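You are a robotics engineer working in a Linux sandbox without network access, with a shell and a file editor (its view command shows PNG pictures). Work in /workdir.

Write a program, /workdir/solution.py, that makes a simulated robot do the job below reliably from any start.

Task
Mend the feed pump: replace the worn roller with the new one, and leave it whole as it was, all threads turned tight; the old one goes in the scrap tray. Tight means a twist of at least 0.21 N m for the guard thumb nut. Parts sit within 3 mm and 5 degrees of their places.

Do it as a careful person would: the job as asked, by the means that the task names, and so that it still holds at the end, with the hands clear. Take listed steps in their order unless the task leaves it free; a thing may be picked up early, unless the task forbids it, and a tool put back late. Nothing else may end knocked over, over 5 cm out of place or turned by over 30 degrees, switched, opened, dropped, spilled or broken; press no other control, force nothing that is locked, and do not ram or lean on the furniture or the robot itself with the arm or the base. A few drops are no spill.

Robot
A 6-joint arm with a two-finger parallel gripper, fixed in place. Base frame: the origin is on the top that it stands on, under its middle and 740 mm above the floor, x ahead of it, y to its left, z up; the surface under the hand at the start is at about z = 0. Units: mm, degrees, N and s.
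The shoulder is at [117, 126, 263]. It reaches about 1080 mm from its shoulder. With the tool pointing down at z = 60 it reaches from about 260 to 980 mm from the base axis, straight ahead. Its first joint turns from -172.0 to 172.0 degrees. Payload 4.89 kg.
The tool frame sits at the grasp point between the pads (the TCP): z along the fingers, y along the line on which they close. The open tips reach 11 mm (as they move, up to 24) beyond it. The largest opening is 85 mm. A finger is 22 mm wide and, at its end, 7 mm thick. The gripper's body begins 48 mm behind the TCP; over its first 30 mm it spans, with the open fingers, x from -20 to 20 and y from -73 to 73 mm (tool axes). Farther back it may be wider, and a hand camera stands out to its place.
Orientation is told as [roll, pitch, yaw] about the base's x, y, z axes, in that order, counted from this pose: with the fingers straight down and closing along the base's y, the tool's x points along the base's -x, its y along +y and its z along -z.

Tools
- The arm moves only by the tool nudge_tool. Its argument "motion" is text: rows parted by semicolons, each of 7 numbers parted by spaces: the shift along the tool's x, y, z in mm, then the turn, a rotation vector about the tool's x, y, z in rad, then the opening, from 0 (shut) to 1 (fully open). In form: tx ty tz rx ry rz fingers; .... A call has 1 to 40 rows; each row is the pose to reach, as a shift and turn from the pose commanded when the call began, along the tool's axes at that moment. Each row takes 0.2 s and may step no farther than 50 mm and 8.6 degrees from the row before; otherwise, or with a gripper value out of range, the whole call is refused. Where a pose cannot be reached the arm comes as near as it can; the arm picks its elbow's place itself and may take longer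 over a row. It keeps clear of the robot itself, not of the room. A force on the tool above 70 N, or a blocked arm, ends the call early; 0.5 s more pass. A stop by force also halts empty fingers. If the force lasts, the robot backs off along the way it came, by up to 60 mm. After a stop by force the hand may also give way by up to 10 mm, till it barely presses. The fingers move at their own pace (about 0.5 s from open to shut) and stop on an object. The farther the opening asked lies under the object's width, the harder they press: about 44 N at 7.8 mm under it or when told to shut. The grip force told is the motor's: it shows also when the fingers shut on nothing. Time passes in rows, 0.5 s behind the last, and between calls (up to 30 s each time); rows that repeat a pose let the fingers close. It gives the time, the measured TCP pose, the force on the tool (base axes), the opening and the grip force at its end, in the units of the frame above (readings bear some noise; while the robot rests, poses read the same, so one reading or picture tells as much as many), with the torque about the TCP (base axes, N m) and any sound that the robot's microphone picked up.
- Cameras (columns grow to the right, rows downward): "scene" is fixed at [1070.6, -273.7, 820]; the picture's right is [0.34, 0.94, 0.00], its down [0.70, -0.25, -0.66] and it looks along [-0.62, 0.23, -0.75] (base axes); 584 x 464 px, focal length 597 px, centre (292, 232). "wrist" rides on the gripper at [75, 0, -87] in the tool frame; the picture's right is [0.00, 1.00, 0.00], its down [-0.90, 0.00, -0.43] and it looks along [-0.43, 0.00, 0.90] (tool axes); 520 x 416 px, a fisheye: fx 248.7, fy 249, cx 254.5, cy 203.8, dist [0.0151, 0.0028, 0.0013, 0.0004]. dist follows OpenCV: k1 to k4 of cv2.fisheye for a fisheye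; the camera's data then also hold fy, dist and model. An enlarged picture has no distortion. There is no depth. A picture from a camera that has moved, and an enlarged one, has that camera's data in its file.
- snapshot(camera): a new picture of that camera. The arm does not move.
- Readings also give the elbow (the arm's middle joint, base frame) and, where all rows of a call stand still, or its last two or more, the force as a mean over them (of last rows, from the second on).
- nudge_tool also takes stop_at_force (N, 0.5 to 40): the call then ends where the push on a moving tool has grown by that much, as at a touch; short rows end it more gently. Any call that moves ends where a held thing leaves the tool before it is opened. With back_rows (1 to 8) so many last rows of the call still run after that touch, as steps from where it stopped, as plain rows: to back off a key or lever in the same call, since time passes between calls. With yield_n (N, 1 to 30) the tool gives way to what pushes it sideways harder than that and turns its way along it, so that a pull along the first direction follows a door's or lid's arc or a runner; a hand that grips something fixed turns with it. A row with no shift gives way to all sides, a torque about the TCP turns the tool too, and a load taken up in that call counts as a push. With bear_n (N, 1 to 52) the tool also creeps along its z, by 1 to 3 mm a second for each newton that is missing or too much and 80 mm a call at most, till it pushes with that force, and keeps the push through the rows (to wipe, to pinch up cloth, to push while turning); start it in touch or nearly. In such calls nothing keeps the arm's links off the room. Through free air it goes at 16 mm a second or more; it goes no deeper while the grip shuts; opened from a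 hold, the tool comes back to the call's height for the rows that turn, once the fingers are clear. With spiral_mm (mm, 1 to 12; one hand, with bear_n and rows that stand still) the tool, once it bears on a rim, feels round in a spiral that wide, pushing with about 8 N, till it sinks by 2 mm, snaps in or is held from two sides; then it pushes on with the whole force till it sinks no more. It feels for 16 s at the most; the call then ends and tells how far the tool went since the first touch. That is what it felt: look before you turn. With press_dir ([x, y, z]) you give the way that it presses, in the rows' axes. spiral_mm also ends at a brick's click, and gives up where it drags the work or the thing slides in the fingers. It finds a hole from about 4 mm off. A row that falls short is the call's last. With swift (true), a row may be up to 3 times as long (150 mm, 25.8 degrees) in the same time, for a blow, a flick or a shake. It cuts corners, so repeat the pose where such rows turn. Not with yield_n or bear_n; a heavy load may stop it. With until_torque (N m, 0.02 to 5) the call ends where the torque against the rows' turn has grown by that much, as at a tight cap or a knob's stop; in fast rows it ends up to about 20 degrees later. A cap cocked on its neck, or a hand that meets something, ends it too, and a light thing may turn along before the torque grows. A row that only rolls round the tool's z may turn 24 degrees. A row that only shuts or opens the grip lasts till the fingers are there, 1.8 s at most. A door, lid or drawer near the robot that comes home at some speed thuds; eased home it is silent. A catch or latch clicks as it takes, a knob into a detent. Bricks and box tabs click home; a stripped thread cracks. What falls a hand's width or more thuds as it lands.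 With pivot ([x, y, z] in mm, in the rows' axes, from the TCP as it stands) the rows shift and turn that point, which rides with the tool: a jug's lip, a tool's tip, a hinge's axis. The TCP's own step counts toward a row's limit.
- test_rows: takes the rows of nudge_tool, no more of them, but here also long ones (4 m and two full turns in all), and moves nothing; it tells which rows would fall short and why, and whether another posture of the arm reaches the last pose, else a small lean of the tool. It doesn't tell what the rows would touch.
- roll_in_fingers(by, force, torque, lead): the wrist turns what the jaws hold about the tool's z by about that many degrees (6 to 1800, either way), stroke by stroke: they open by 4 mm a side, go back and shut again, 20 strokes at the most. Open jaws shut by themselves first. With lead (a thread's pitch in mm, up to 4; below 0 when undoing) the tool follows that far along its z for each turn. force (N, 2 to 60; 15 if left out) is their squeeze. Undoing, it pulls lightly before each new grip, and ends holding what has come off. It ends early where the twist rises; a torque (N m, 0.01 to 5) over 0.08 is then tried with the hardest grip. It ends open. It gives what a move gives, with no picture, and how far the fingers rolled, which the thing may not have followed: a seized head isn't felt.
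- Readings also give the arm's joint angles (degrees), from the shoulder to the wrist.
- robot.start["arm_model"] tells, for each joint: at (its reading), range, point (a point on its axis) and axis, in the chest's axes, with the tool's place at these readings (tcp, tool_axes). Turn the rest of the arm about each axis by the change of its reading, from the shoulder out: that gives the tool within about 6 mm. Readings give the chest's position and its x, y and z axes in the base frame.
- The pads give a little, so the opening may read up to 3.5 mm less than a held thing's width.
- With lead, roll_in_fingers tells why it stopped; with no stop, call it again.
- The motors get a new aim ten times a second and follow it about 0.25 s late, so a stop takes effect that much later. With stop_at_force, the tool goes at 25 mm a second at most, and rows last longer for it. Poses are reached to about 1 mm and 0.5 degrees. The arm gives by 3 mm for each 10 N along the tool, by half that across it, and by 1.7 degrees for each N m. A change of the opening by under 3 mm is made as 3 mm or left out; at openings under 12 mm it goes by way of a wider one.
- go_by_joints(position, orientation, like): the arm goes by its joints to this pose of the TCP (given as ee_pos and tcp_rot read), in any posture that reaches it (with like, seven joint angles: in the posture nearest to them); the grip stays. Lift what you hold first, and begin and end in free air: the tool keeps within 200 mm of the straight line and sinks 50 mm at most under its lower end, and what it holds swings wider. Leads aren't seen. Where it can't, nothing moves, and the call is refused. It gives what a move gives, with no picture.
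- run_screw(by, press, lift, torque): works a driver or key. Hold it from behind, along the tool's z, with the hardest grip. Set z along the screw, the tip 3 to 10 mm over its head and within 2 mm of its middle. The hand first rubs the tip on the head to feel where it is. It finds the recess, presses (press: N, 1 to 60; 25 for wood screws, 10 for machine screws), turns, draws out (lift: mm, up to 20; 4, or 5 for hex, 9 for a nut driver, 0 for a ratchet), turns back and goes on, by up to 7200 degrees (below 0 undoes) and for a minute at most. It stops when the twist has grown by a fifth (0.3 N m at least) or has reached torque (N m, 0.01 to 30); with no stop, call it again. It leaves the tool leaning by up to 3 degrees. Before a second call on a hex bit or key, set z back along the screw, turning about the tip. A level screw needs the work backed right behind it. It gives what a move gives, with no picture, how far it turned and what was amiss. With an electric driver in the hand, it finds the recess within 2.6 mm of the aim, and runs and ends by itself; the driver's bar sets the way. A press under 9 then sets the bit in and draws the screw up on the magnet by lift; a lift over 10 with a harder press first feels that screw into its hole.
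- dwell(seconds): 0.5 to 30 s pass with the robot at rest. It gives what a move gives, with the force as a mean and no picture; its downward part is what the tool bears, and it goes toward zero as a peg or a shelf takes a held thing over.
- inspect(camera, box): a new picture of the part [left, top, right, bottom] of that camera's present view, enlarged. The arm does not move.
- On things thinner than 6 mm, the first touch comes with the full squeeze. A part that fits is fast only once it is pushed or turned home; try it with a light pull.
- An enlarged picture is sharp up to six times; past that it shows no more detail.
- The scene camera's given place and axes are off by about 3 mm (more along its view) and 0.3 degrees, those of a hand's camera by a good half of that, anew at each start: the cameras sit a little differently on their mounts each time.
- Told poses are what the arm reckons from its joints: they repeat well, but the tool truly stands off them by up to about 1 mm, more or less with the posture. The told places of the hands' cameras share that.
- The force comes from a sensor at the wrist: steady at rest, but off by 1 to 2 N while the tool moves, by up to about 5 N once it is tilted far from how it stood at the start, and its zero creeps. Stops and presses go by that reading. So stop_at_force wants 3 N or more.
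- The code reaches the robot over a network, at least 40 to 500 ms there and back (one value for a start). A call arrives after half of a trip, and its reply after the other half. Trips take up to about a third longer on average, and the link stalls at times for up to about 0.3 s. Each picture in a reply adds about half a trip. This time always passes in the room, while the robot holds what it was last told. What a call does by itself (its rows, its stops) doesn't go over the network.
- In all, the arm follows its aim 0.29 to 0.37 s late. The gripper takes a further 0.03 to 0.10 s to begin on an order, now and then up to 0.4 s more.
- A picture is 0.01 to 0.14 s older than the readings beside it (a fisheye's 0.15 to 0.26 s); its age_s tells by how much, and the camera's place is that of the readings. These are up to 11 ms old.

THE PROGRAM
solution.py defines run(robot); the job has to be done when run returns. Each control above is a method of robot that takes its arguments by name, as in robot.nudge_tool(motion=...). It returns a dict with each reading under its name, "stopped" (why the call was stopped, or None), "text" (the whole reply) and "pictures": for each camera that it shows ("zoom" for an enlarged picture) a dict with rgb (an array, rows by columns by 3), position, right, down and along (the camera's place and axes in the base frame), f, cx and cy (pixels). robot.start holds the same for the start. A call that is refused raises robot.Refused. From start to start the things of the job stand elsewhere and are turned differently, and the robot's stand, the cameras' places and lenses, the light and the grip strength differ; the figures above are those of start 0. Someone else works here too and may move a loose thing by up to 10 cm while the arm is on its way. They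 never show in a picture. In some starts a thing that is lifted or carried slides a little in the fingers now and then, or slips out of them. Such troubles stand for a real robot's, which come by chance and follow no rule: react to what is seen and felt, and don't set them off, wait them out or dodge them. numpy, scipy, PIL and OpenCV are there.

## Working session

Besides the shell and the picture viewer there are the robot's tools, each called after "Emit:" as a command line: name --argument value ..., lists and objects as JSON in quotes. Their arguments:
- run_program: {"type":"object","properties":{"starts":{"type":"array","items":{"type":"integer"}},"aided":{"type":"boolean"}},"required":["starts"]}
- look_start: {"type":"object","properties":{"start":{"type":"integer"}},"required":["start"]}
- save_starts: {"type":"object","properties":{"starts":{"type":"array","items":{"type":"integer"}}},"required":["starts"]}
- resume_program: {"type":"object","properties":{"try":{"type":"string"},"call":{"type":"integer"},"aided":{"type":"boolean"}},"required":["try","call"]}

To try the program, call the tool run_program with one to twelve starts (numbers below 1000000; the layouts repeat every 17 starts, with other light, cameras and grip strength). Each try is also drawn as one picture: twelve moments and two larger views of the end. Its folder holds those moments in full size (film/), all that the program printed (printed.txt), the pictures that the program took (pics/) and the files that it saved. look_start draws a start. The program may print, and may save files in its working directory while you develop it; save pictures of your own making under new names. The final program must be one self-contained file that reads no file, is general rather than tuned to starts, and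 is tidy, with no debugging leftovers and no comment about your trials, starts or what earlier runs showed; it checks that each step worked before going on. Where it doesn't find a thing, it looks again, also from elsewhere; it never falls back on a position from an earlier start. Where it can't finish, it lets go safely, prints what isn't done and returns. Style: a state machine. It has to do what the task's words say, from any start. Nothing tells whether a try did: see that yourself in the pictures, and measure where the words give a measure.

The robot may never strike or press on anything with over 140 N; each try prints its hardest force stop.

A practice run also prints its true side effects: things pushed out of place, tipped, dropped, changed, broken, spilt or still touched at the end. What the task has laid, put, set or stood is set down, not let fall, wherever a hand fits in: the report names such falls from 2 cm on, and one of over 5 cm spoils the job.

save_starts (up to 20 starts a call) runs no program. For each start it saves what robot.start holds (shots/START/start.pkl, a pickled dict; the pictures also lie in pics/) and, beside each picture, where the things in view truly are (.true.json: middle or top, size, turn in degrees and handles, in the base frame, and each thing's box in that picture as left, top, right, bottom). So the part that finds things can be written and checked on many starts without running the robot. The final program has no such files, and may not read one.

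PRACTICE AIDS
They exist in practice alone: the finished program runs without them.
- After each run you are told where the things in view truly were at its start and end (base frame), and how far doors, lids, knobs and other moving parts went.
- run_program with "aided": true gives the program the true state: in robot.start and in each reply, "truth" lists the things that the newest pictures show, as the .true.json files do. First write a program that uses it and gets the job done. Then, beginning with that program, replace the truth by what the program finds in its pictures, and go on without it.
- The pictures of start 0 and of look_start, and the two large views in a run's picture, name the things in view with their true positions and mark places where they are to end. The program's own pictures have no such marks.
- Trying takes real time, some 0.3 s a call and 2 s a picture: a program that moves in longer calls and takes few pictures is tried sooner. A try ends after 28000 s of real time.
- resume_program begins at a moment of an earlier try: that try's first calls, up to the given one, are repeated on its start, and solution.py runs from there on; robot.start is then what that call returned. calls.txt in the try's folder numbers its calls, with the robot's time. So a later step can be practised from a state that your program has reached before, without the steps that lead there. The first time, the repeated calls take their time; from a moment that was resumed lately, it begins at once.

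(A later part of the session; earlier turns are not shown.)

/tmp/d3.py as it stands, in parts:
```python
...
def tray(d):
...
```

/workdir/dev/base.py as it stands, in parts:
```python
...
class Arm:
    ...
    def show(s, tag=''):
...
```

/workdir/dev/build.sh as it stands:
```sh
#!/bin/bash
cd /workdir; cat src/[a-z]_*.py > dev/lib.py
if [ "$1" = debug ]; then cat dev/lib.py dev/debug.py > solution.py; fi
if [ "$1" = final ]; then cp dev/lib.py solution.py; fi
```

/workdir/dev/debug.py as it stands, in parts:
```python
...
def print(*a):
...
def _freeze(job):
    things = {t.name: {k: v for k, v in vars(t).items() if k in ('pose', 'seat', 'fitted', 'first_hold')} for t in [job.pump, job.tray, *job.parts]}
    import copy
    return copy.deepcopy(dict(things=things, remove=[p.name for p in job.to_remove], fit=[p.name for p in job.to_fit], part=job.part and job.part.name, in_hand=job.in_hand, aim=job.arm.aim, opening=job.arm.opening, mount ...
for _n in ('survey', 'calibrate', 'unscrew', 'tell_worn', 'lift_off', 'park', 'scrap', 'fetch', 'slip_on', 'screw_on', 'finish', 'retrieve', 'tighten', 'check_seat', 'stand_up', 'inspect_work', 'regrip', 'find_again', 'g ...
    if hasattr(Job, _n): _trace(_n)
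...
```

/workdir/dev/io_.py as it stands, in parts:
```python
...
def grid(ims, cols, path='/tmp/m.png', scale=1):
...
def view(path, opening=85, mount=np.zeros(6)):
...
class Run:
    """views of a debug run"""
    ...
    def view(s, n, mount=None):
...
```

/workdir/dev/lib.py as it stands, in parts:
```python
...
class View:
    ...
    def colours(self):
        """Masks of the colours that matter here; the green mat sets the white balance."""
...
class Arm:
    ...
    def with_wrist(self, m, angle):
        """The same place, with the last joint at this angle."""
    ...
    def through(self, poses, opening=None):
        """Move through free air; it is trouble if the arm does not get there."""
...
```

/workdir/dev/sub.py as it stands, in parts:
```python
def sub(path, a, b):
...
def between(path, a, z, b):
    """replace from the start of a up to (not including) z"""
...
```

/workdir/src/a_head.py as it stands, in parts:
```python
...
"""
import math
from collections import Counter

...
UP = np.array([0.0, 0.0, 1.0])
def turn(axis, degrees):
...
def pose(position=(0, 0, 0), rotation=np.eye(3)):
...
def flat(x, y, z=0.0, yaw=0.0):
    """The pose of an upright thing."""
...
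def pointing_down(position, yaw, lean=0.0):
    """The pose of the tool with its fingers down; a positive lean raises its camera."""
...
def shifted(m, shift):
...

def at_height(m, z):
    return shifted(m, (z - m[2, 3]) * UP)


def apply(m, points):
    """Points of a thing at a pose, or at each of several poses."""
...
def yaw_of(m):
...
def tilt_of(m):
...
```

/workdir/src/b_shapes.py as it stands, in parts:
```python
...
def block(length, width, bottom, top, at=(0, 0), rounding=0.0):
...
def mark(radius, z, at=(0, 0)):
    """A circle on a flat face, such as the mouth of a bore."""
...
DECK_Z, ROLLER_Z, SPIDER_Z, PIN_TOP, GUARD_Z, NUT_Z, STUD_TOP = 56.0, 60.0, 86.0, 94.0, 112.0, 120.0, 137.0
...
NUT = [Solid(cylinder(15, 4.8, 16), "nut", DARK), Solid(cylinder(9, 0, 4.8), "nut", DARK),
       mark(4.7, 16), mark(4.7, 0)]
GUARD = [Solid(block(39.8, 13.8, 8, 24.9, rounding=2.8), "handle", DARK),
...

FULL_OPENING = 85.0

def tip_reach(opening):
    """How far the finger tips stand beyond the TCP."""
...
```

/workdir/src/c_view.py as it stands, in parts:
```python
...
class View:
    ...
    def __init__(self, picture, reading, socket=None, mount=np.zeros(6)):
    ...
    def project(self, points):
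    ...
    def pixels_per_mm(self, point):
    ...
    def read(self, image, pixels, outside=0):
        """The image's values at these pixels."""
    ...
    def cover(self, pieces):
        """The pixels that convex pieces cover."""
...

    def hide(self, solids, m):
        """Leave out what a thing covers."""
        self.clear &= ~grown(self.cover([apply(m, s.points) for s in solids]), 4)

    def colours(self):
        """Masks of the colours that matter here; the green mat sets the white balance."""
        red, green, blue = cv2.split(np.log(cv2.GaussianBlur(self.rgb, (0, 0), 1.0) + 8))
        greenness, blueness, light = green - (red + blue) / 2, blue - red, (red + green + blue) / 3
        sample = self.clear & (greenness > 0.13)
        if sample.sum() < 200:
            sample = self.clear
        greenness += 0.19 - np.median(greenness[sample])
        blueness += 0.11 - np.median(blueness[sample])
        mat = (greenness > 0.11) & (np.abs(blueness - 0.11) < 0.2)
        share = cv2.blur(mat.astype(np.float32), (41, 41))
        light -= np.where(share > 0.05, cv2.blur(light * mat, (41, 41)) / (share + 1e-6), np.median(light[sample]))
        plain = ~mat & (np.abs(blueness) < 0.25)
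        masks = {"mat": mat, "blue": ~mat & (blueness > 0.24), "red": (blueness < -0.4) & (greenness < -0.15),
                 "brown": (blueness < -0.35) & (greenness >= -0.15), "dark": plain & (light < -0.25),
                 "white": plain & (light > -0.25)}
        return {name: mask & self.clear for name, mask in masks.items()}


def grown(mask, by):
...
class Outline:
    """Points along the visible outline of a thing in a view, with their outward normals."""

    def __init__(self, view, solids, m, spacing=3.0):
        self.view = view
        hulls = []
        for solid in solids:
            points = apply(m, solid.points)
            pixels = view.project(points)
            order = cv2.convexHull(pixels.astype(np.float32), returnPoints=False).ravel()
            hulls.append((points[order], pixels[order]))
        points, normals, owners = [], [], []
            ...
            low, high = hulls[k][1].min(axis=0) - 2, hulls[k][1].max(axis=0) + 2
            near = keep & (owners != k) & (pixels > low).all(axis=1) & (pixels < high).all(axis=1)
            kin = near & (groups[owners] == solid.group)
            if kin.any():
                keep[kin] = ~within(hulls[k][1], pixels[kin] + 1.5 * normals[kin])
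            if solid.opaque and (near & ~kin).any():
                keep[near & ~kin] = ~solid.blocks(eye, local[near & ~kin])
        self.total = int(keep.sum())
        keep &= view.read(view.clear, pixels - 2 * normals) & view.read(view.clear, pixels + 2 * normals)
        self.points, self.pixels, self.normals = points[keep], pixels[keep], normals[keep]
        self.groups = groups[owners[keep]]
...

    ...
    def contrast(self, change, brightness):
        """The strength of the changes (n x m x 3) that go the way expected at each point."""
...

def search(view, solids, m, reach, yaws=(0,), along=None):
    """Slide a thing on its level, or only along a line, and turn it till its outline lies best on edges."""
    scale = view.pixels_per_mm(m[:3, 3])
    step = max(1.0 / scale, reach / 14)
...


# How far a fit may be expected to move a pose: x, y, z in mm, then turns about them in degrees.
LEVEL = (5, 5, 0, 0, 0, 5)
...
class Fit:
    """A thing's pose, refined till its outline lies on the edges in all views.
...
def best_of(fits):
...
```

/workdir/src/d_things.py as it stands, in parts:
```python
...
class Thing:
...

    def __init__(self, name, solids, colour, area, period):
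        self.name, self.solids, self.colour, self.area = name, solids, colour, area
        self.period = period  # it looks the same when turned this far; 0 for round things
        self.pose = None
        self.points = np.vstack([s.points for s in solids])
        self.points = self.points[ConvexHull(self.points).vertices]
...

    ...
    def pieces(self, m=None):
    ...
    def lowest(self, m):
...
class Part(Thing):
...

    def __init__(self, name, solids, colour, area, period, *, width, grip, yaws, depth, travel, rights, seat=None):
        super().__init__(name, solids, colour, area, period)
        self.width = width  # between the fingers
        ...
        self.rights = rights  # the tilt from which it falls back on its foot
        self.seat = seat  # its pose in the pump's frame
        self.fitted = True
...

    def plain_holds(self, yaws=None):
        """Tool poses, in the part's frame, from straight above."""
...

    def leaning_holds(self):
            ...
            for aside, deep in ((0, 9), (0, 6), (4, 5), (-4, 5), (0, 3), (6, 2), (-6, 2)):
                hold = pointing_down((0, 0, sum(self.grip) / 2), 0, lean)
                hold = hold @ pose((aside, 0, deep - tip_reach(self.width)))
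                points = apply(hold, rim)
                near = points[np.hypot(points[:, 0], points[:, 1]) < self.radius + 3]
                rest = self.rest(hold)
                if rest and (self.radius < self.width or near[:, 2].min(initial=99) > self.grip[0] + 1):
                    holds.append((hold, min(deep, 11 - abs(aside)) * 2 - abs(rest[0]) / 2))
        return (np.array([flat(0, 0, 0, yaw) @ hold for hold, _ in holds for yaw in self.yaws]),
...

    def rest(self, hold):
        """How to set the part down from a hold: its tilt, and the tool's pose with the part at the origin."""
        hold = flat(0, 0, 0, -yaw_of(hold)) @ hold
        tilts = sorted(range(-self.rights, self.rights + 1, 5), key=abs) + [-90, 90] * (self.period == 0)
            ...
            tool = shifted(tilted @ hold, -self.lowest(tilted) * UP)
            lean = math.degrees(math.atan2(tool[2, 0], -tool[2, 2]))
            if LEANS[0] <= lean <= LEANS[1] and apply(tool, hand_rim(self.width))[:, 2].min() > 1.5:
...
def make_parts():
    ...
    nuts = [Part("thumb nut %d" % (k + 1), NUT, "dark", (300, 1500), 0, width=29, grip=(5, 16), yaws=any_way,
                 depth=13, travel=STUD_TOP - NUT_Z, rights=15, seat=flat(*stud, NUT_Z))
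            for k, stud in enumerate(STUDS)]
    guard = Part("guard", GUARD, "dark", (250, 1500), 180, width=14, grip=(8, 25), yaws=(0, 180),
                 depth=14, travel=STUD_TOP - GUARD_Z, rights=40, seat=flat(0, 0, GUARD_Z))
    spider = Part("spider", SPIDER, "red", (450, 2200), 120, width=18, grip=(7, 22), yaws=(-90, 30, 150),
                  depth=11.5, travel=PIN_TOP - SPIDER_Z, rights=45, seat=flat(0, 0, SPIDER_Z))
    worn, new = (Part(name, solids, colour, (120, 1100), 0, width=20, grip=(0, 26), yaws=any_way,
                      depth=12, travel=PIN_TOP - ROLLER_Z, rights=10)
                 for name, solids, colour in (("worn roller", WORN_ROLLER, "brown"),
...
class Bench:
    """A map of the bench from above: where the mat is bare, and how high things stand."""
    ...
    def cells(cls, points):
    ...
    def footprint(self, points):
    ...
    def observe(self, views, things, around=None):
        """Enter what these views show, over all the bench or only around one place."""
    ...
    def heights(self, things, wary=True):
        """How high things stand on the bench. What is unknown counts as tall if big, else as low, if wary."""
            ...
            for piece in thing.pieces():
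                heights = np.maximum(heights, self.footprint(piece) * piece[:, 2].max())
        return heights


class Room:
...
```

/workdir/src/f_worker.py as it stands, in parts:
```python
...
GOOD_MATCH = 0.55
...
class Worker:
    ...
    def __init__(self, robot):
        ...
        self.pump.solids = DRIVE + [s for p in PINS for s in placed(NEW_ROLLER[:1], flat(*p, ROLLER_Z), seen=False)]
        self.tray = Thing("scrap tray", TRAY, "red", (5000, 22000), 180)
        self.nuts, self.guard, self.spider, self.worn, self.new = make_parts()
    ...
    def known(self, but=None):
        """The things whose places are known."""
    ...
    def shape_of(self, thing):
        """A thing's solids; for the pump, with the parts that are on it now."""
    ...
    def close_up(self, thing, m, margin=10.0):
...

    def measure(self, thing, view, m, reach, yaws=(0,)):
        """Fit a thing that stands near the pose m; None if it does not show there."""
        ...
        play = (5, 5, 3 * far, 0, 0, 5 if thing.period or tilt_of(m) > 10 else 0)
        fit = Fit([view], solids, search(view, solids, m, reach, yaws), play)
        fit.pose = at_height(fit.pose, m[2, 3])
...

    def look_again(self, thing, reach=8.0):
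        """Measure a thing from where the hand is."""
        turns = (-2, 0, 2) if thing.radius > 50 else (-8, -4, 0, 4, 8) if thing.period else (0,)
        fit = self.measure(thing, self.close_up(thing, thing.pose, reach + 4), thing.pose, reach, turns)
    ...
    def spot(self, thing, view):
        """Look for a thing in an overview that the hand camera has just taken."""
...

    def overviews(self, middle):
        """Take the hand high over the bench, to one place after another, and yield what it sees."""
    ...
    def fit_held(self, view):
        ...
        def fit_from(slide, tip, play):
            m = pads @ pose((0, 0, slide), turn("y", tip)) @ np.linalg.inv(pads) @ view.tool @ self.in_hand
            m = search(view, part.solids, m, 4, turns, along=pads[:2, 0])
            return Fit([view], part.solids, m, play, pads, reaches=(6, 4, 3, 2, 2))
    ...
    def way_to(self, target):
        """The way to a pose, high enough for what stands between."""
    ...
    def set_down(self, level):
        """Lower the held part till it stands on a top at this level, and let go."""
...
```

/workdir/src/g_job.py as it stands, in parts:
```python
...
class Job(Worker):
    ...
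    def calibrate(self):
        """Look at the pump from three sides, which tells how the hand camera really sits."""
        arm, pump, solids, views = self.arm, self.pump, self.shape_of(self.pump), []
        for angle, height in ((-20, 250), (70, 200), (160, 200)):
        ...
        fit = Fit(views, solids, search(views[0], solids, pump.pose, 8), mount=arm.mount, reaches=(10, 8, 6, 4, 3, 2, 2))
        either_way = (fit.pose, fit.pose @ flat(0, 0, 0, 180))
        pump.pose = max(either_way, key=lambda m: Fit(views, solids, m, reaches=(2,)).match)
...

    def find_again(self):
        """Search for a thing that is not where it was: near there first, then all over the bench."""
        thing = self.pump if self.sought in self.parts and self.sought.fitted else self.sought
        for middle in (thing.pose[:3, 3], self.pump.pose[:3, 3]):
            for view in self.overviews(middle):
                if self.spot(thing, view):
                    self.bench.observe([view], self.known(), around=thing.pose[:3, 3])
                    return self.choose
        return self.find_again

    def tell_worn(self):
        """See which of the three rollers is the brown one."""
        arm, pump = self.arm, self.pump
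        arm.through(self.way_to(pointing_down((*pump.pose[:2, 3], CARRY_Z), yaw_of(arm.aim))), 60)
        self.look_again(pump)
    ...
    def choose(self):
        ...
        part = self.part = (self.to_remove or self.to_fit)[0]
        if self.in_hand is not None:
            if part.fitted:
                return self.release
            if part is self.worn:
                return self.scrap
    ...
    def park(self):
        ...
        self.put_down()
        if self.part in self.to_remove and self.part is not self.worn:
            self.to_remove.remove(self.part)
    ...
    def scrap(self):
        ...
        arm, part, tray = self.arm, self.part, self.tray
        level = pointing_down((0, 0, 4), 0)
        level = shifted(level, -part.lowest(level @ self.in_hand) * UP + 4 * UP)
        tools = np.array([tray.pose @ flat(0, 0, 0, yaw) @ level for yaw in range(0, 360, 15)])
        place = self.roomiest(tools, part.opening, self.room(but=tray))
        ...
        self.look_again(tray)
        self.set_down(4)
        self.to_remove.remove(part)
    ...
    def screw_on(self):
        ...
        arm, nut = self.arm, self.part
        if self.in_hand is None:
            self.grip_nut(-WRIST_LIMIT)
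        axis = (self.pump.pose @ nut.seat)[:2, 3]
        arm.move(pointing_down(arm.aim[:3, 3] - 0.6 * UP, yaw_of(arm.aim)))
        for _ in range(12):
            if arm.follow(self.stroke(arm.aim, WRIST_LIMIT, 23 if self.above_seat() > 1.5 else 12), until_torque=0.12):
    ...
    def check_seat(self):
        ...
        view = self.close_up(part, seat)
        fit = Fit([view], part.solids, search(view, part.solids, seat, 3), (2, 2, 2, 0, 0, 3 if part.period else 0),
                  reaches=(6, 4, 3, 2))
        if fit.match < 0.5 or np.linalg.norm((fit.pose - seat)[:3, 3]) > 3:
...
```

View /tmp/m.png

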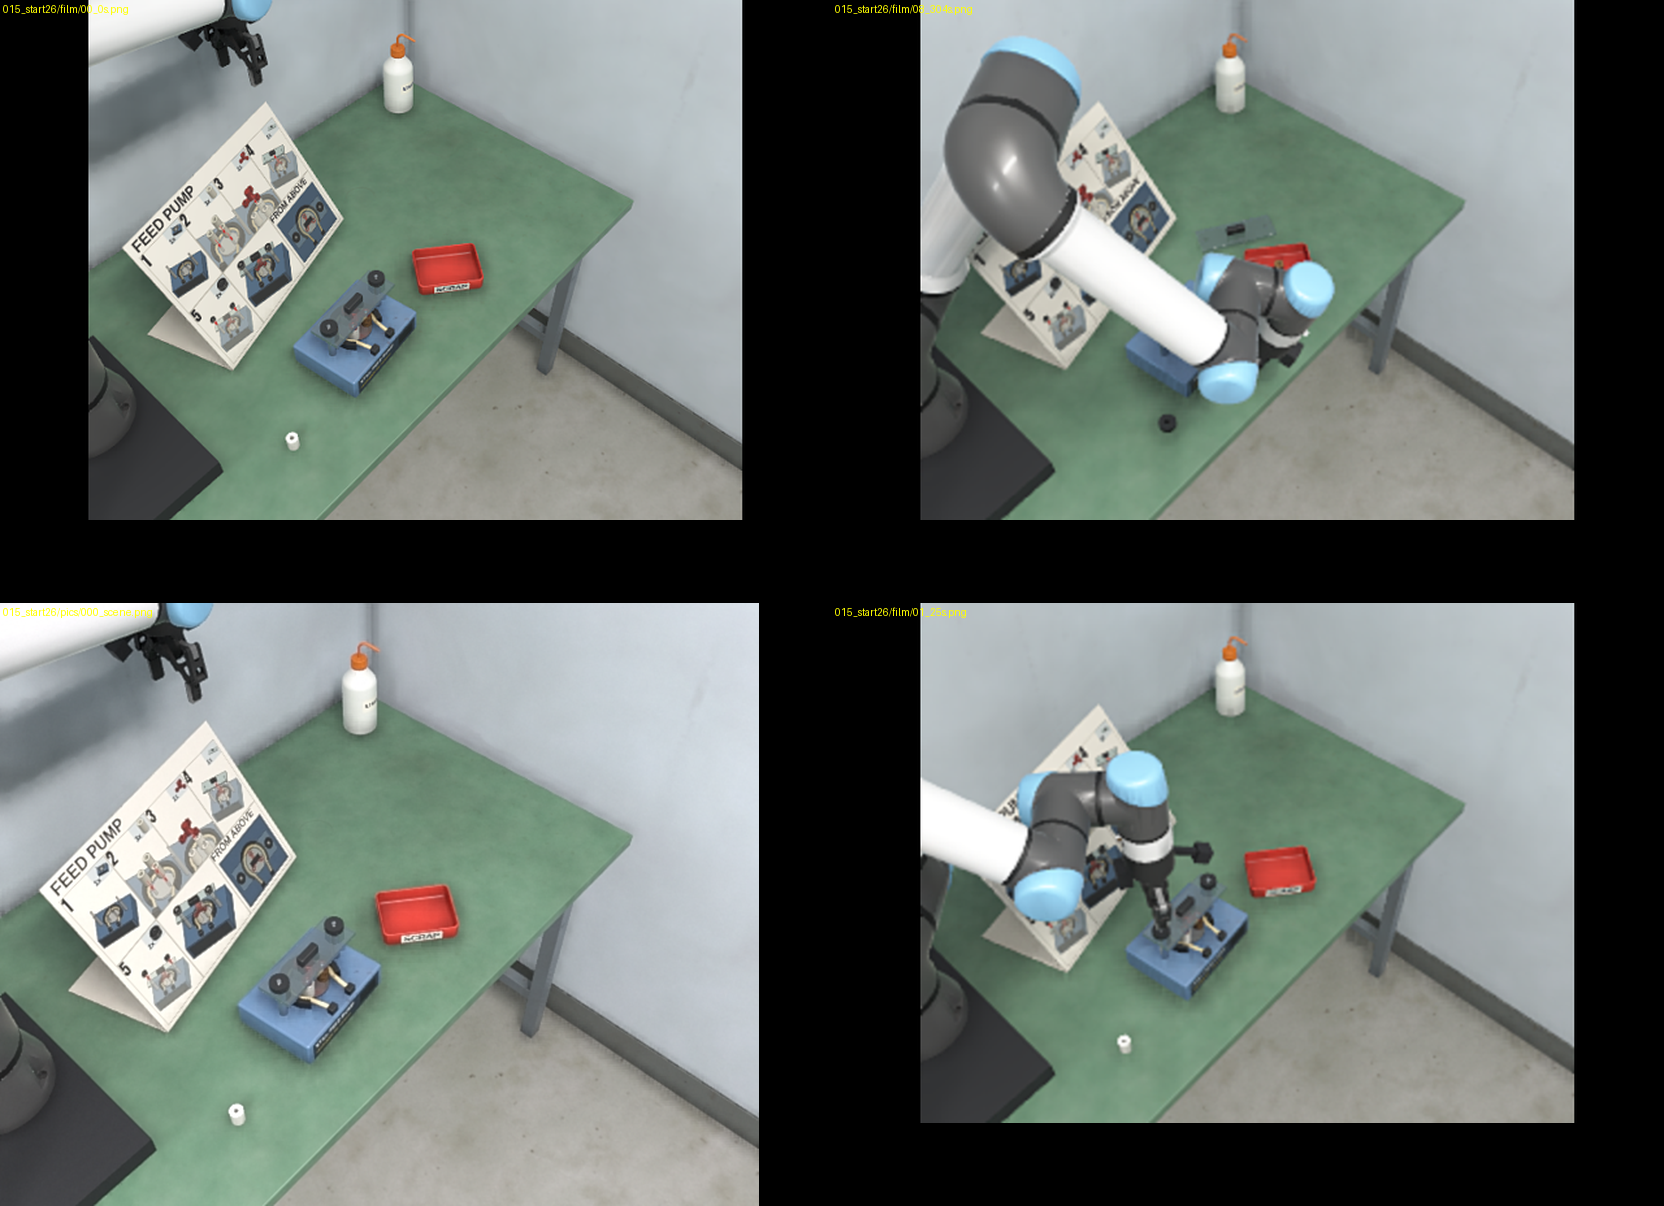

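```bash
cd /workdir; grep -l "left the tool" runs/*/log.txt; for f in $(grep -l "left the tool" runs/*/log.txt); do echo == $f; grep -B12 -A8 "left the tool" $f | grep -v "fit#" | cut -c1-330; done
```

```text
runs/014_start8/log.txt
runs/015_start20/log.txt
== runs/014_start8/log.txt
STATE check_seat guard c192 cpu 16
      truth tor guard[608, -244, 125]/-3/0
STATE fetch thumb nut 1 c193 cpu 16
    c195 t323 n7  p[426.5, -196.9, 192.6] r[0.1, 0.0, -10.5] F[-0.3, -0.8, -0.4] Tz 0.00 w43.3 j6 -36 
    c198 t325 n7  p[425.7, -197.2, 46.0] r[0.1, 0.1, -10.5] F[-0.8, -1.0, 0.1] Tz 0.02 w43.3 j6 -37 
    c200 t327 n2  p[425.8, -197.2, 46.1] r[0.1, 0.1, -10.5] F[-0.9, -1.0, 0.5] Tz 0.01 w43.3 j6 -37 
    c201 t328 n4 {'stop_at_force': 6} p[426.1, -197.4, 27.2] r[0.1, 0.1, -10.5] F[-0.4, -0.5, 0.6] Tz 0.00 w43.3 j6 -37 
    c202 t330 n1  p[426.1, -197.4, 27.1] r[0.1, 0.1, -10.5] F[-0.6, -0.8, 0.4] Tz 0.00 w29.6 j6 -37 
STATE slip_on thumb nut 1 c202 cpu 16
    c203 t332 n15  p[426.0, -197.2, 192.5] r[0.0, 0.0, 9.6] F[-0.5, -0.9, -0.1] Tz 0.00 w0.0 j6 -57 heard: thud | stopped in row 8: the held thing left the tool; the commanded pose is now the measured one
    c204 t333 n1  p[426.0, -197.2, 192.5] r[0.0, 0.0, 9.6] F[-0.7, -1.2, -0.3] Tz 0.00 w0.0 j6 -57 
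>> the thumb nut 1 has left the fingers
STATE retrieve thumb nut 1 c204 cpu 17
    c205 t335 n2  p[426.0, -197.2, 192.4] r[0.0, 0.0, 9.6] F[-0.6, -0.8, -0.4] Tz 0.00 w85.1 j6 -57 
STATE find_again thumb nut 1 c205 cpu 17
    c206 t337 n10  p[402.4, -152.8, 380.1] r[-0.1, -0.2, -24.8] F[-0.3, -1.0, 0.5] Tz 0.00 w85.1 j6 -20 
      truth thumb nut[422, -197, 8]/40/0
== runs/015_start20/log.txt
STATE check_seat thumb nut 1 c214 cpu 20
      truth thumb nut[344, -198, 128]/119/0
STATE fetch thumb nut 2 c215 cpu 20
    c217 t406 n9  p[594.4, -172.4, 192.4] r[0.2, 0.0, -113.5] F[0.2, 0.0, 0.2] Tz -0.01 w43.5 j6 82 
    c220 t409 n7  p[594.0, -174.1, 46.0] r[0.2, 0.0, -113.5] F[1.0, 0.5, 0.1] Tz 0.03 w43.5 j6 82 
    c222 t410 n2  p[594.0, -174.1, 46.1] r[0.2, 0.0, -113.5] F[1.2, 0.1, 0.0] Tz 0.02 w43.5 j6 82 
    c223 t412 n4 {'stop_at_force': 6} p[594.1, -174.2, 27.4] r[0.2, 0.0, -113.5] F[1.3, -0.3, 0.7] Tz 0.02 w43.5 j6 82 
    c224 t413 n1  p[594.1, -174.2, 27.4] r[0.2, 0.0, -113.5] F[1.1, -0.2, 0.7] Tz 0.02 w29.6 j6 82 
STATE slip_on thumb nut 2 c224 cpu 21
    c225 t417 n20  p[488.2, -204.0, 192.3] r[-0.2, -0.1, 116.6] F[1.3, -1.0, -0.1] Tz 0.02 w0.0 j6 -158 heard: thud | stopped in row 19: the held thing left the tool; the commanded pose is now the measured one
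    c226 t418 n1  p[488.1, -203.8, 192.4] r[0.0, -0.1, 116.6] F[1.4, 0.0, -0.3] Tz 0.01 w0.0 j6 -158 
>> the thumb nut 2 has left the fingers
STATE retrieve thumb nut 2 c226 cpu 21
    c227 t420 n2  p[488.2, -203.8, 192.4] r[0.0, -0.1, 116.6] F[1.2, -0.1, -0.3] Tz 0.01 w85.1 j6 -158 
STATE find_again thumb nut 2 c227 cpu 21
    c228 t423 n14  p[463.0, -160.7, 380.1] r[-0.3, -0.1, -22.6] F[0.8, -0.6, -0.2] Tz 0.00 w85.1 j6 -17 
    c230 t425 n6  p[321.2, -318.3, 380.5] r[-0.3, -0.1, -22.6] F[1.7, -0.6, 0.5] Tz 0.01 w85.1 j6 -47 
```

```bash
cd /workdir/dev; cat > /tmp/t.py <<'E'
import sys; sys.path.insert(0,'/workdir/dev')
from io_ import *
ims=[]
R=Run('../runs/015_start27')
ns=[n for n in R.meta if n in R.file and R.meta[n][5] and R.meta[n][5][0] in('calibrate','tell_worn')]
print(ns)
for n in [ns[0],ns[-1]]:
    v=R.view(n); im=v.rgb.astype(np.uint8); c=v.colours(); m=np.zeros_like(im)
    for k,col in dict(mat=(0,120,0),blue=(0,0,255),red=(255,0,0),brown=(150,90,0),dark=(70,70,70),white=(255,255,255)).items(): m[c[k]]=col
    ims+=[im,m]
R=Run('../runs/015_start20')
ns=[n for n in R.meta if n in R.file and n>226][:2]
for n in ns:
    ims.append(R.view(n).rgb.astype(np.uint8))
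print([i.shape for i in ims])
grid(ims,2)
E
python3 /tmp/t.py
```

```text
[11, 13, 15, 101, 102]
[(520, 520, 3), (520, 520, 3), (520, 520, 3), (520, 520, 3), (416, 520, 3), (416, 520, 3)]
```

View /tmp/m.png

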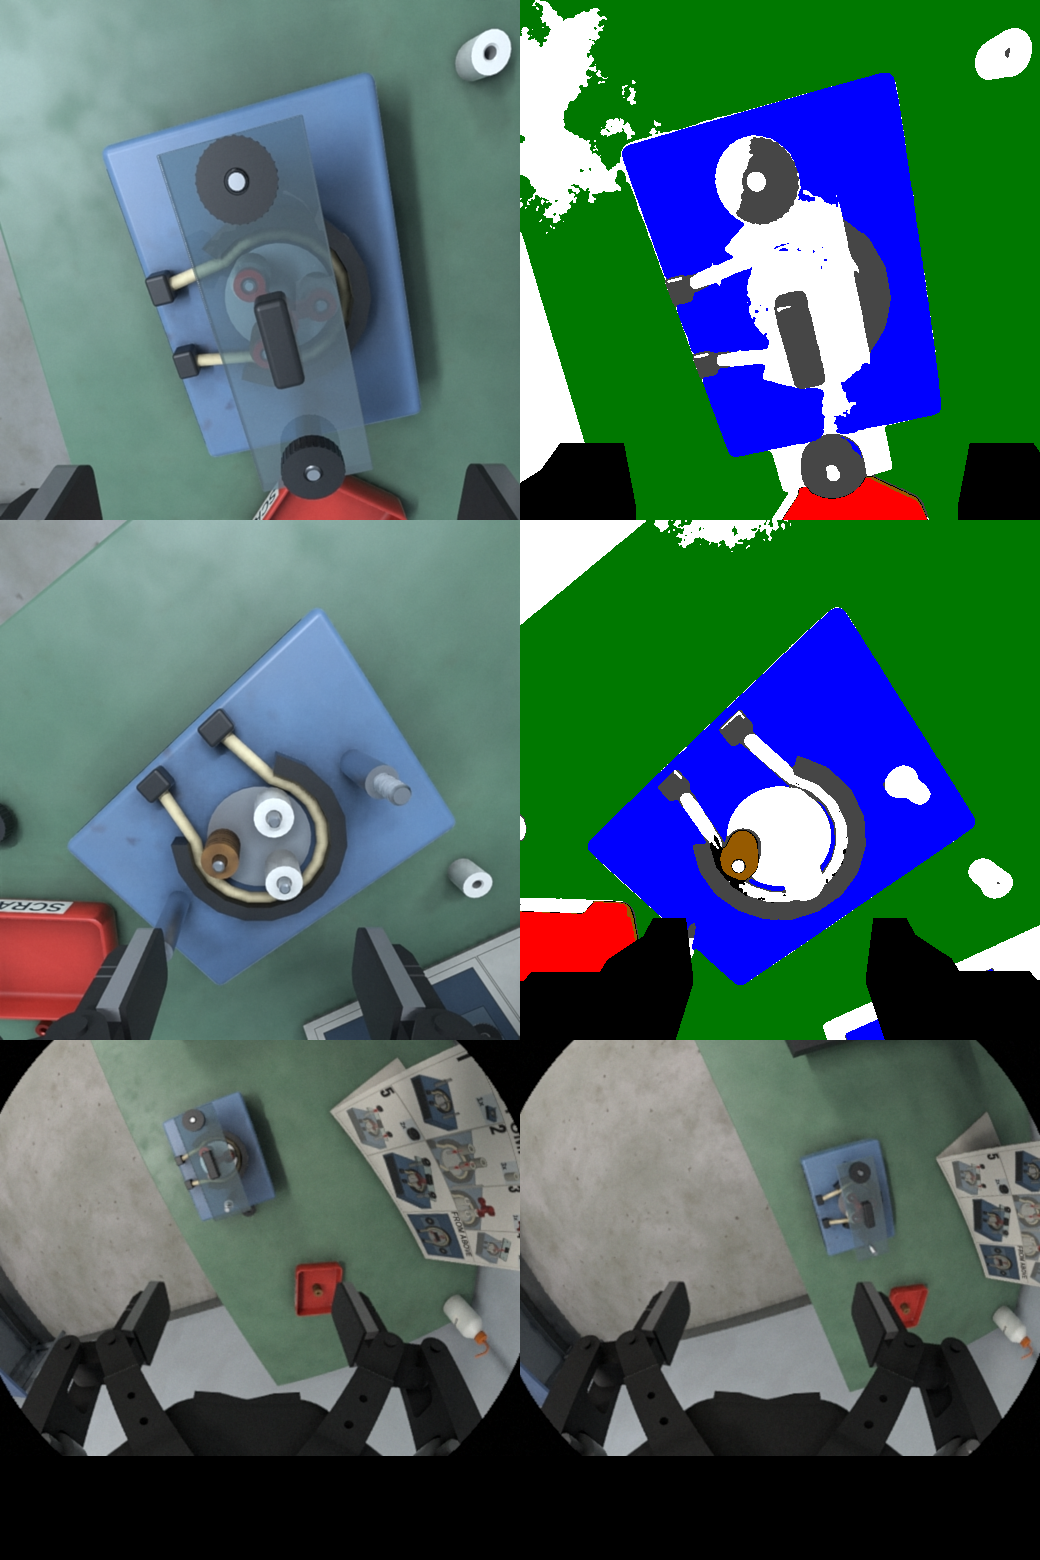

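```bash
cd /workdir/dev; cat > /tmp/t.py <<'E'
import sys; sys.path.insert(0,'/workdir/dev')
from io_ import *
R=Run('../runs/015_start20')
ns=[n for n in R.meta if n in R.file and n>226 and R.meta[n][0].get('model')!='fisheye']
print(ns)
ims=[R.view(n).rgb.astype(np.uint8) for n in ns[:12]]
for n in ns[:12]: print(n, R.meta[n][5], np.round(R.meta[n][1]['ee_pos']), [(t['centre'],t['yaw'],t['tilt']) for t in R.meta[n][4] if 'nut' in t['name'] and 'centre' in t])
grid(ims,4,scale=0.7)
E
python3 /tmp/t.py
```

```text
[232, 235, 239, 241, 249, 257, 259, 262, 266, 268, 271, 275, 277, 280]
232 ('find_again', 'thumb nut 2') [ 321. -318.  380.] [([344.0, -198.0, 128.0], 119.0, 0), ([522.0, -200.0, 8.0], -19.0, 180)]
235 ('find_again', 'thumb nut 2') [ 634. -296.  380.] [([344.0, -198.0, 128.0], 119.0, 0), ([522.0, -200.0, 8.0], -19.0, 180)]
239 ('fetch', 'thumb nut 2') [ 522. -199.  192.] [([344.0, -198.0, 128.0], 119.0, 0), ([522.0, -200.0, 8.0], -19.0, 180)]
241 ('fetch', 'thumb nut 2') [ 537. -199.   57.] [([344.0, -198.0, 128.0], 119.0, 0), ([522.0, -200.0, 8.0], -19.0, 180)]
249 ('park', 'thumb nut 2') [ 565. -136.   68.] [([344.0, -198.0, 128.0], 119.0, 0), ([554.0, -139.0, 48.0], -9.0, 180)]
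257 ('fetch', 'thumb nut 2') [ 555. -139.  192.] [([344.0, -198.0, 128.0], 119.0, 0), ([554.0, -139.0, 8.0], -9.0, 180)]
259 ('fetch', 'thumb nut 2') [ 556. -139.   46.] [([344.0, -198.0, 128.0], 119.0, 0), ([554.0, -139.0, 8.0], -9.0, 180)]
262 ('find_again', 'thumb nut 2') [ 524. -101.  380.] [([344.0, -198.0, 128.0], 119.0, 0), ([554.0, -139.0, 8.0], -9.0, 180)]
266 ('fetch', 'thumb nut 2') [ 553. -138.  192.] [([344.0, -198.0, 128.0], 119.0, 0), ([554.0, -139.0, 8.0], -9.0, 180)]
268 ('fetch', 'thumb nut 2') [ 556. -139.   46.] [([344.0, -198.0, 128.0], 119.0, 0), ([554.0, -139.0, 8.0], -9.0, 180)]
271 ('find_again', 'thumb nut 2') [524. -99. 380.] [([344.0, -198.0, 128.0], 119.0, 0), ([554.0, -139.0, 8.0], -9.0, 180)]
275 ('fetch', 'thumb nut 2') [ 553. -138.  192.] [([344.0, -198.0, 128.0], 119.0, 0), ([554.0, -139.0, 8.0], -9.0, 180)]
```

View /tmp/m.png

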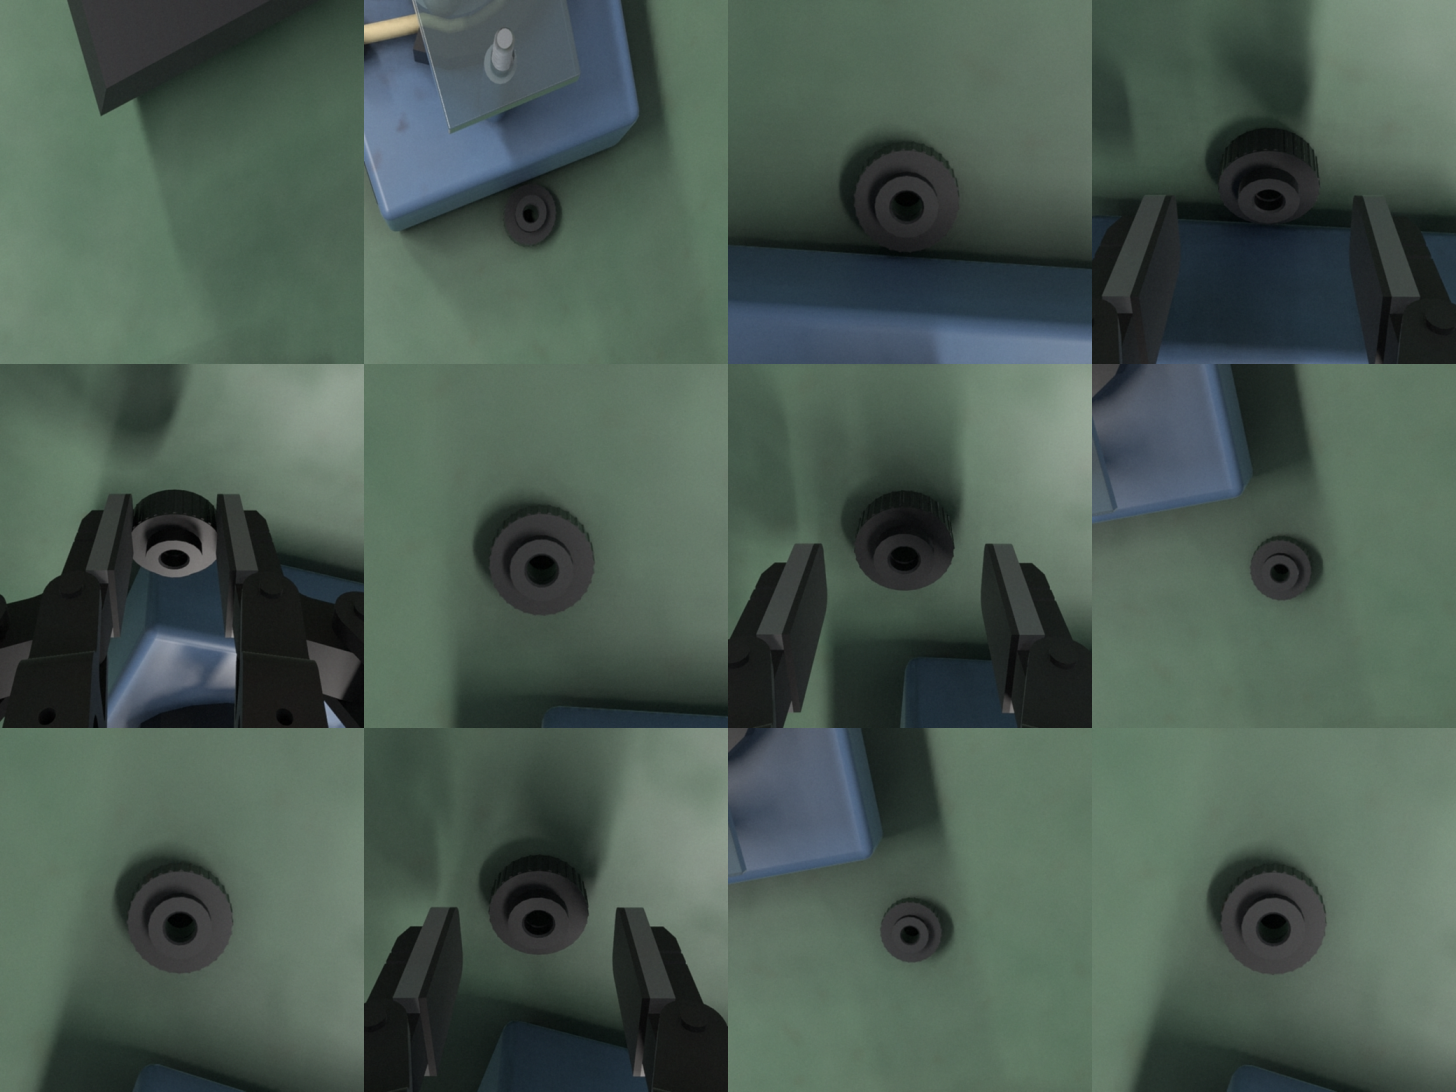

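```bash
cd /workdir/dev; cat sub.py; cat > /tmp/e.py <<'E'
from sub import *
sub('a_head.py','import math\nfrom collections','import copy\nimport math\nfrom collections')
sub('b_shapes.py','mark(4.7, 16), mark(4.7, 0)]','mark(4.7, 16), mark(4.7, 0), mark(8.9, -0.1)]')
between('c_view.py','    def hide(self, solids, m):','    def colours(self):','''    def without(self, pieces):
        """The same view, less what convex pieces cover."""
        view = copy.copy(self)
        view.clear = self.clear & ~grown(self.cover(pieces), 4)
        return view

''')
sub('c_view.py','def __init__(self, view, solids, m, spacing=3.0):','def __init__(self, view, solids, m, spacing=3.0, whole=False):')
sub('c_view.py','''        keep &= view.read(view.clear, pixels - 2 * normals) & view.read(view.clear, pixels + 2 * normals)
''','''        if not whole:
            keep &= view.read(view.clear, pixels - 2 * normals) & view.read(view.clear, pixels + 2 * normals)
''')
between('c_view.py','def search(view','# How far a fit may','''def edge_scores(view, solids, poses, shifts, step, whole=False):
    """How well a thing's outline lies on edges, at each of these poses with each of these shifts."""
    blur = step * view.pixels_per_mm(poses[0][:3, 3])
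    soft = cv2.GaussianBlur(view.channels, (0, 0), max(0.6 * blur, 0.5))
    along_u, along_v = (cv2.Sobel(soft, cv2.CV_32F, *d, scale=blur / 8) for d in ((1, 0), (0, 1)))
    layers = np.dstack([along_u, along_v, cv2.GaussianBlur(soft[..., 0], (0, 0), 4), view.clear])
    scores = np.zeros((len(poses), len(shifts)))
    for k, m in enumerate(poses):
        line = Outline(view, solids, m, max(2.0, 2 * blur), whole)
        if len(line.points) >= 8:
            at = view.read(layers, view.project(line.points[:, None, :] + shifts))
            change = at[..., 0:3] * line.normals[:, None, :1] + at[..., 3:6] * line.normals[:, None, 1:]
            strength = np.tanh(line.contrast(change, at[..., 6]) / 0.15)
            scores[k] = np.where(at[..., 7], strength, 0.15 * whole).mean(axis=0)
    return scores


def search(views, solids, poses, reach, along=None, whole=False):
    """Slide a thing from these poses, on its level or along a line, to where its outline lies best on edges."""
    step = max(1.0 / views[0].pixels_per_mm(poses[0][:3, 3]), reach / 14)
    ticks = np.arange(-round(reach / step), round(reach / step) + 1) * step
    shifts = np.array([(x, y, 0) for x in ticks for y in ticks]) if along is None else np.outer(ticks, along)
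    scores = sum(edge_scores(view, solids, poses, shifts, step, whole) for view in views)
    k, shift = np.unravel_index(scores.argmax(), scores.shape)
    return shifted(poses[k], shifts[shift]), scores[k, shift]


''')
sub('a_head.py','def at_height(m, z):','''def spun(m, yaws):
    """A pose, turned about the vertical by each of these angles."""
    return [pose(m[:3, 3], turn("z", yaw) @ m[:3, :3]) for yaw in yaws]


def at_height(m, z):''')

# things
sub('d_things.py','def __init__(self, name, solids, colour, area, period):\n        self.name','def __init__(self, name, solids, colour, area, period, floor=None):\n        self.name')
sub('d_things.py',"        self.pose = None\n        self.points","        self.floor = floor  # the corners of its hollow\n        self.pose = None\n        self.points")
sub('d_things.py','''    def __init__(self, name, solids, colour, area, period, *, width, grip, yaws, depth, travel, rights, seat=None):
''','''    def __init__(self, name, solids, colour, area, period, *, width, grip, yaws, depth, travel, rights, lies,
                 seat=None):
''')
sub('d_things.py','''        self.seat = seat  #''','''        self.lies = lies  # the other tilts at which it comes to rest
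        self.middle = np.array([0, 0, sum(grip) / 2])
        self.seat = seat  #''')
sub('d_things.py','''    def plain_holds(self, yaws=None):''','''    def attitudes(self, place):
        """For each way that it can lie: its poses, turned all round, at a place (x, y, level)."""
        for tilt in (0, *self.lies):
            m = pose(rotation=turn("x", tilt))
            m = shifted(m, (0, -apply(m, self.middle)[1], -self.lowest(m)))
            yield [flat(*place, yaw) @ m for yaw in range(0, 360 if tilt % 180 else self.period or 1, 15)]

    def plain_holds(self, yaws=None):''')
sub('d_things.py','hold = pointing_down((0, 0, sum(self.grip) / 2), 0, lean)\n                hold = hold @ pose((aside, 0, deep - tip_reach(self.width)))',
 'hold = pointing_down(self.middle, 0, lean) @ pose((aside, 0, deep - tip_reach(self.width)))')
sub('d_things.py','''                rest = self.rest(hold)
''','''                rest = self.rest(flat(0, 0, 0, self.yaws[0]) @ hold)
''')
sub('d_things.py','abs(rest[0]) / 2','abs(rest[0])')
between('d_things.py','        hold = flat(0, 0, 0, -yaw_of(hold)) @ hold','            lean = math.degrees','''        tilts = [*range(-self.rights, self.rights + 1, 5), *self.lies, *(-tilt for tilt in self.lies)]
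        for tilt in sorted(tilts, key=abs):
            tilted = pose(rotation=turn("y", tilt) @ turn("z", -yaw_of(hold)))
            tool = shifted(tilted @ hold, -self.lowest(tilted) * UP)
''')
sub('d_things.py','rights=15, seat','rights=20, lies=(90, 180), seat')
sub('d_things.py','rights=40, seat','rights=40, lies=(25,), seat')
sub('d_things.py','rights=45, seat','rights=45, lies=(125, 180), seat')
sub('d_things.py','rights=10)','rights=10, lies=(90,))')
sub('d_things.py','''self.footprint(piece) * piece[:, 2].max())
''','''self.footprint(piece) * piece[:, 2].max())
            if thing.floor is not None:
                heights[self.footprint(apply(thing.pose, thing.floor))] = thing.floor[:, 2].max()
''')
sub('b_shapes.py','FULL_OPENING = 85.0','TRAY_Z = 4.0\nTRAY_FLOOR = block(118, 88, 0, TRAY_Z)\n\nFULL_OPENING = 85.0')

# worker
sub('f_worker.py','(5000, 22000), 180)','(5000, 22000), 180, TRAY_FLOOR)')
sub('f_worker.py','''        if self.in_hand is not None:
            view.hide([s for s in self.part.solids if s.opaque or not see_through], self.arm.tool @ self.in_hand)
        return view
''','''        if self.in_hand is None:
            return view
        m = self.arm.tool @ self.in_hand
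        return view.without([apply(m, s.points) for s in self.part.solids if s.opaque or not see_through])
''')
sub('f_worker.py','''    def measure(self, thing''','''    def from_three_sides(self, thing, m, margin):
        """Close-ups of a thing's place, with the hand camera on three sides of it."""
        arm, views = self.arm, []
        for angle, height in ((-20, 250), (70, 200), (160, 200)):
            arm.through(self.way_to(arm.with_wrist(pointing_down((*m[:2, 3], height), 0), angle)), FULL_OPENING)
            views.append(self.close_up(thing, m, margin))
        return views

    @staticmethod
    def stands_out(part, view, m):
        """Tell whether something else than the mat shows where a part is thought to be."""
        inside = view.cover([apply(m, s.points) for s in part.solids if s.opaque]) & view.clear
        return inside.any() and view.colours()["mat"][inside].mean() < 0.3

    def measure(self, thing''')
between('f_worker.py','        fit = Fit([view], solids, search(view, solids, m, reach, yaws), play)','    def look_again','''        fit = Fit([view], solids, search([view], solids, spun(m, yaws), reach)[0], play)
        fit.pose = at_height(fit.pose, m[2, 3])
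        good = fit.match > GOOD_MATCH and fit.seen > 0.25
        return fit if good and (thing not in self.parts or self.stands_out(thing, view, fit.pose)) else None

    def make_out(self, part, views, places, reach):
        """Fit a part that lies, any way up, near one of these places (x, y, level); None if it does not show."""
        trials = []
        for level in {place[2] for place in places}:
            higher = [piece for thing in self.known(but=part) if thing.floor is None or level != TRAY_Z
                      for solid, piece in zip(thing.solids, thing.pieces())
                      if solid.opaque and piece[:, 2].max() > level + 8]
            seen = [view.without(higher) for view in views]
            trials += [(*search(seen, part.solids, poses, reach, whole=True), seen, level)
                       for place in places if place[2] == level for poses in part.attitudes(place)]
        fits = []
        for m, _, seen, level in sorted(trials, key=lambda trial: -trial[1])[:8]:
            resting = (4, 4, 6 * (level > TRAY_Z), 0, 0, 8)
            for play, handicap in ((resting, 0), ((4, 4, 6, 12, 12, 8), 0.08))[:len(views)]:
                fit = Fit(seen, part.solids, m, play, pose(apply(m, part.middle)), reaches=(8, 6, 4, 3, 2, 2))
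                fit.match -= handicap
                if fit.seen > 0.35 and any(self.stands_out(part, view, fit.pose) for view in seen):
                    fits.append(fit)
        fit = best_of(fits)
        return fit if fit and fit.match > GOOD_MATCH else None

''')
sub('f_worker.py','(-8, -4, 0, 4, 8) if thing.period else (0,)','(-8, -4, 0, 4, 8)[::1 if thing.period else 9]') if 0 else None
sub('f_worker.py','''    def overviews(self, middle):''','''    def spot_fallen(self, part, view):
        """Look for a part on the mat in such an overview, and from nearer to see how it lies."""
        blobs = self.bench.blobs(view, part, self.known(but=part), part.height * 0.7)[:4]
        reach, top = 12 + part.radius / 6, self.bench.top()
        places = [(x, y, 0) for x, y, _ in blobs if top[Bench.cells((x, y))]]
        places = [place for place in places
                  if self.make_out(part, [self.close_up(part, flat(*place), 25)], [place], reach)]
        for place in places:
            fit = self.make_out(part, self.from_three_sides(part, flat(*place), 25), [place], reach)
            if fit:
                part.pose = fit.pose
                return True
        return False

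    def comb(self, part, thing):
        """Look for a part that has fallen onto the pump or into the tray."""
        views = self.from_three_sides(thing, thing.pose, 14)
        if thing is self.pump:
            spots = [(x, y) for x in (-66, 0, 66) for y in (-35, 35)]
            levels = np.arange(DECK_Z + 2, part.seat[2, 3] + part.travel + 7, 13)
        else:
            spots, levels = [(-30, 0), (30, 0)], [TRAY_Z]
        places = [(*apply(thing.pose, (x, y, 0))[:2], level) for x, y in spots for level in levels]
        fit = self.make_out(part, views, places, 36)
        if fit:
            part.pose = fit.pose
        return bool(fit)

    def overviews(self, middle):''')
sub('f_worker.py','m = search(view, part.solids, m, 4, turns, along=pads[:2, 0])','m = search([view], part.solids, spun(m, turns), 4, along=pads[:3, 0])[0]')

# job
between('g_job.py','        arm, pump, solids, views = self.arm, self.pump, self.shape_of(self.pump), []','        either_way','''        arm, pump, solids = self.arm, self.pump, self.shape_of(self.pump)
        views = self.from_three_sides(pump, pump.pose, 14)
        near = search(views[:1], solids, [pump.pose], 8)[0]
        fit = Fit(views, solids, near, mount=arm.mount, reaches=(10, 8, 6, 4, 3, 2, 2))
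''')
between('g_job.py','    def find_again(self):','    def tell_worn','''    def find_again(self):
        """Search for a thing that is not where it was: near there first, then all over the bench."""
        thing = self.pump if self.sought in self.parts and self.sought.fitted else self.sought
        loose, last = thing in self.parts, thing.pose[:3, 3]
        for middle, under in ((last, self.pump), (self.pump.pose[:3, 3], self.tray)):
            for k, view in enumerate(self.overviews(middle)):
                if self.spot_fallen(thing, view) if loose else self.spot(thing, view):
                    self.bench.observe([view], self.known(), around=thing.pose[:3, 3])
                    return self.choose
                if loose and k == 2 and self.comb(thing, under):
                    return self.choose
        return self.find_again

''')
sub('g_job.py','''search(view, part.solids, seat, 3), (2, 2, 2, 0, 0, 3 if part.period else 0),
                  reaches=(6, 4, 3, 2))''','''search([view], part.solids, [seat], 3)[0],
                  (2, 2, 2, 0, 0, 3 if part.period else 0), reaches=(6, 4, 3, 2))''')
sub('g_job.py','if self.part in self.to_remove and self.part is not self.worn:','if self.part in self.to_remove and self.part is not self.worn and tilt_of(self.part.pose) < 1:')
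sub('g_job.py','''        level = pointing_down((0, 0, 4), 0)
        level = shifted(level, -part.lowest(level @ self.in_hand) * UP + 4 * UP)
''','''        level = pointing_down((0, 0, 0), 0)
        level = shifted(level, (TRAY_Z - part.lowest(level @ self.in_hand)) * UP)
''')
sub('g_job.py','self.set_down(4)','self.set_down(TRAY_Z)')
E
python3 /tmp/e.py && ./build.sh && python3 -c "import lib"
```

```text
def sub(path, a, b):
    path = '/workdir/src/' + path if '/' not in path else path
    s = open(path).read(); assert s.count(a) == 1, (path, a, s.count(a)); open(path, 'w').write(s.replace(a, b))
def between(path, a, z, b):
    """replace from the start of a up to (not including) z"""
    path = '/workdir/src/' + path if '/' not in path else path
    s = open(path).read(); assert s.count(a) == 1, (path, a, s.count(a))
    i = s.index(a); j = len(s) if z is None else s.index(z, i + len(a))
    open(path, 'w').write(s[:i] + b + s[j:])Traceback (most recent call last):
  File "/tmp/e.py", line 1, in <module>
    from sub import *
ModuleNotFoundError: No module named 'sub'
```

```bash
cd /workdir/dev; cp -r ../src /workdir/keep/src015; PYTHONPATH=. python3 /tmp/e.py && ./build.sh && python3 -c "import lib"
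```

```text
(no output)
```

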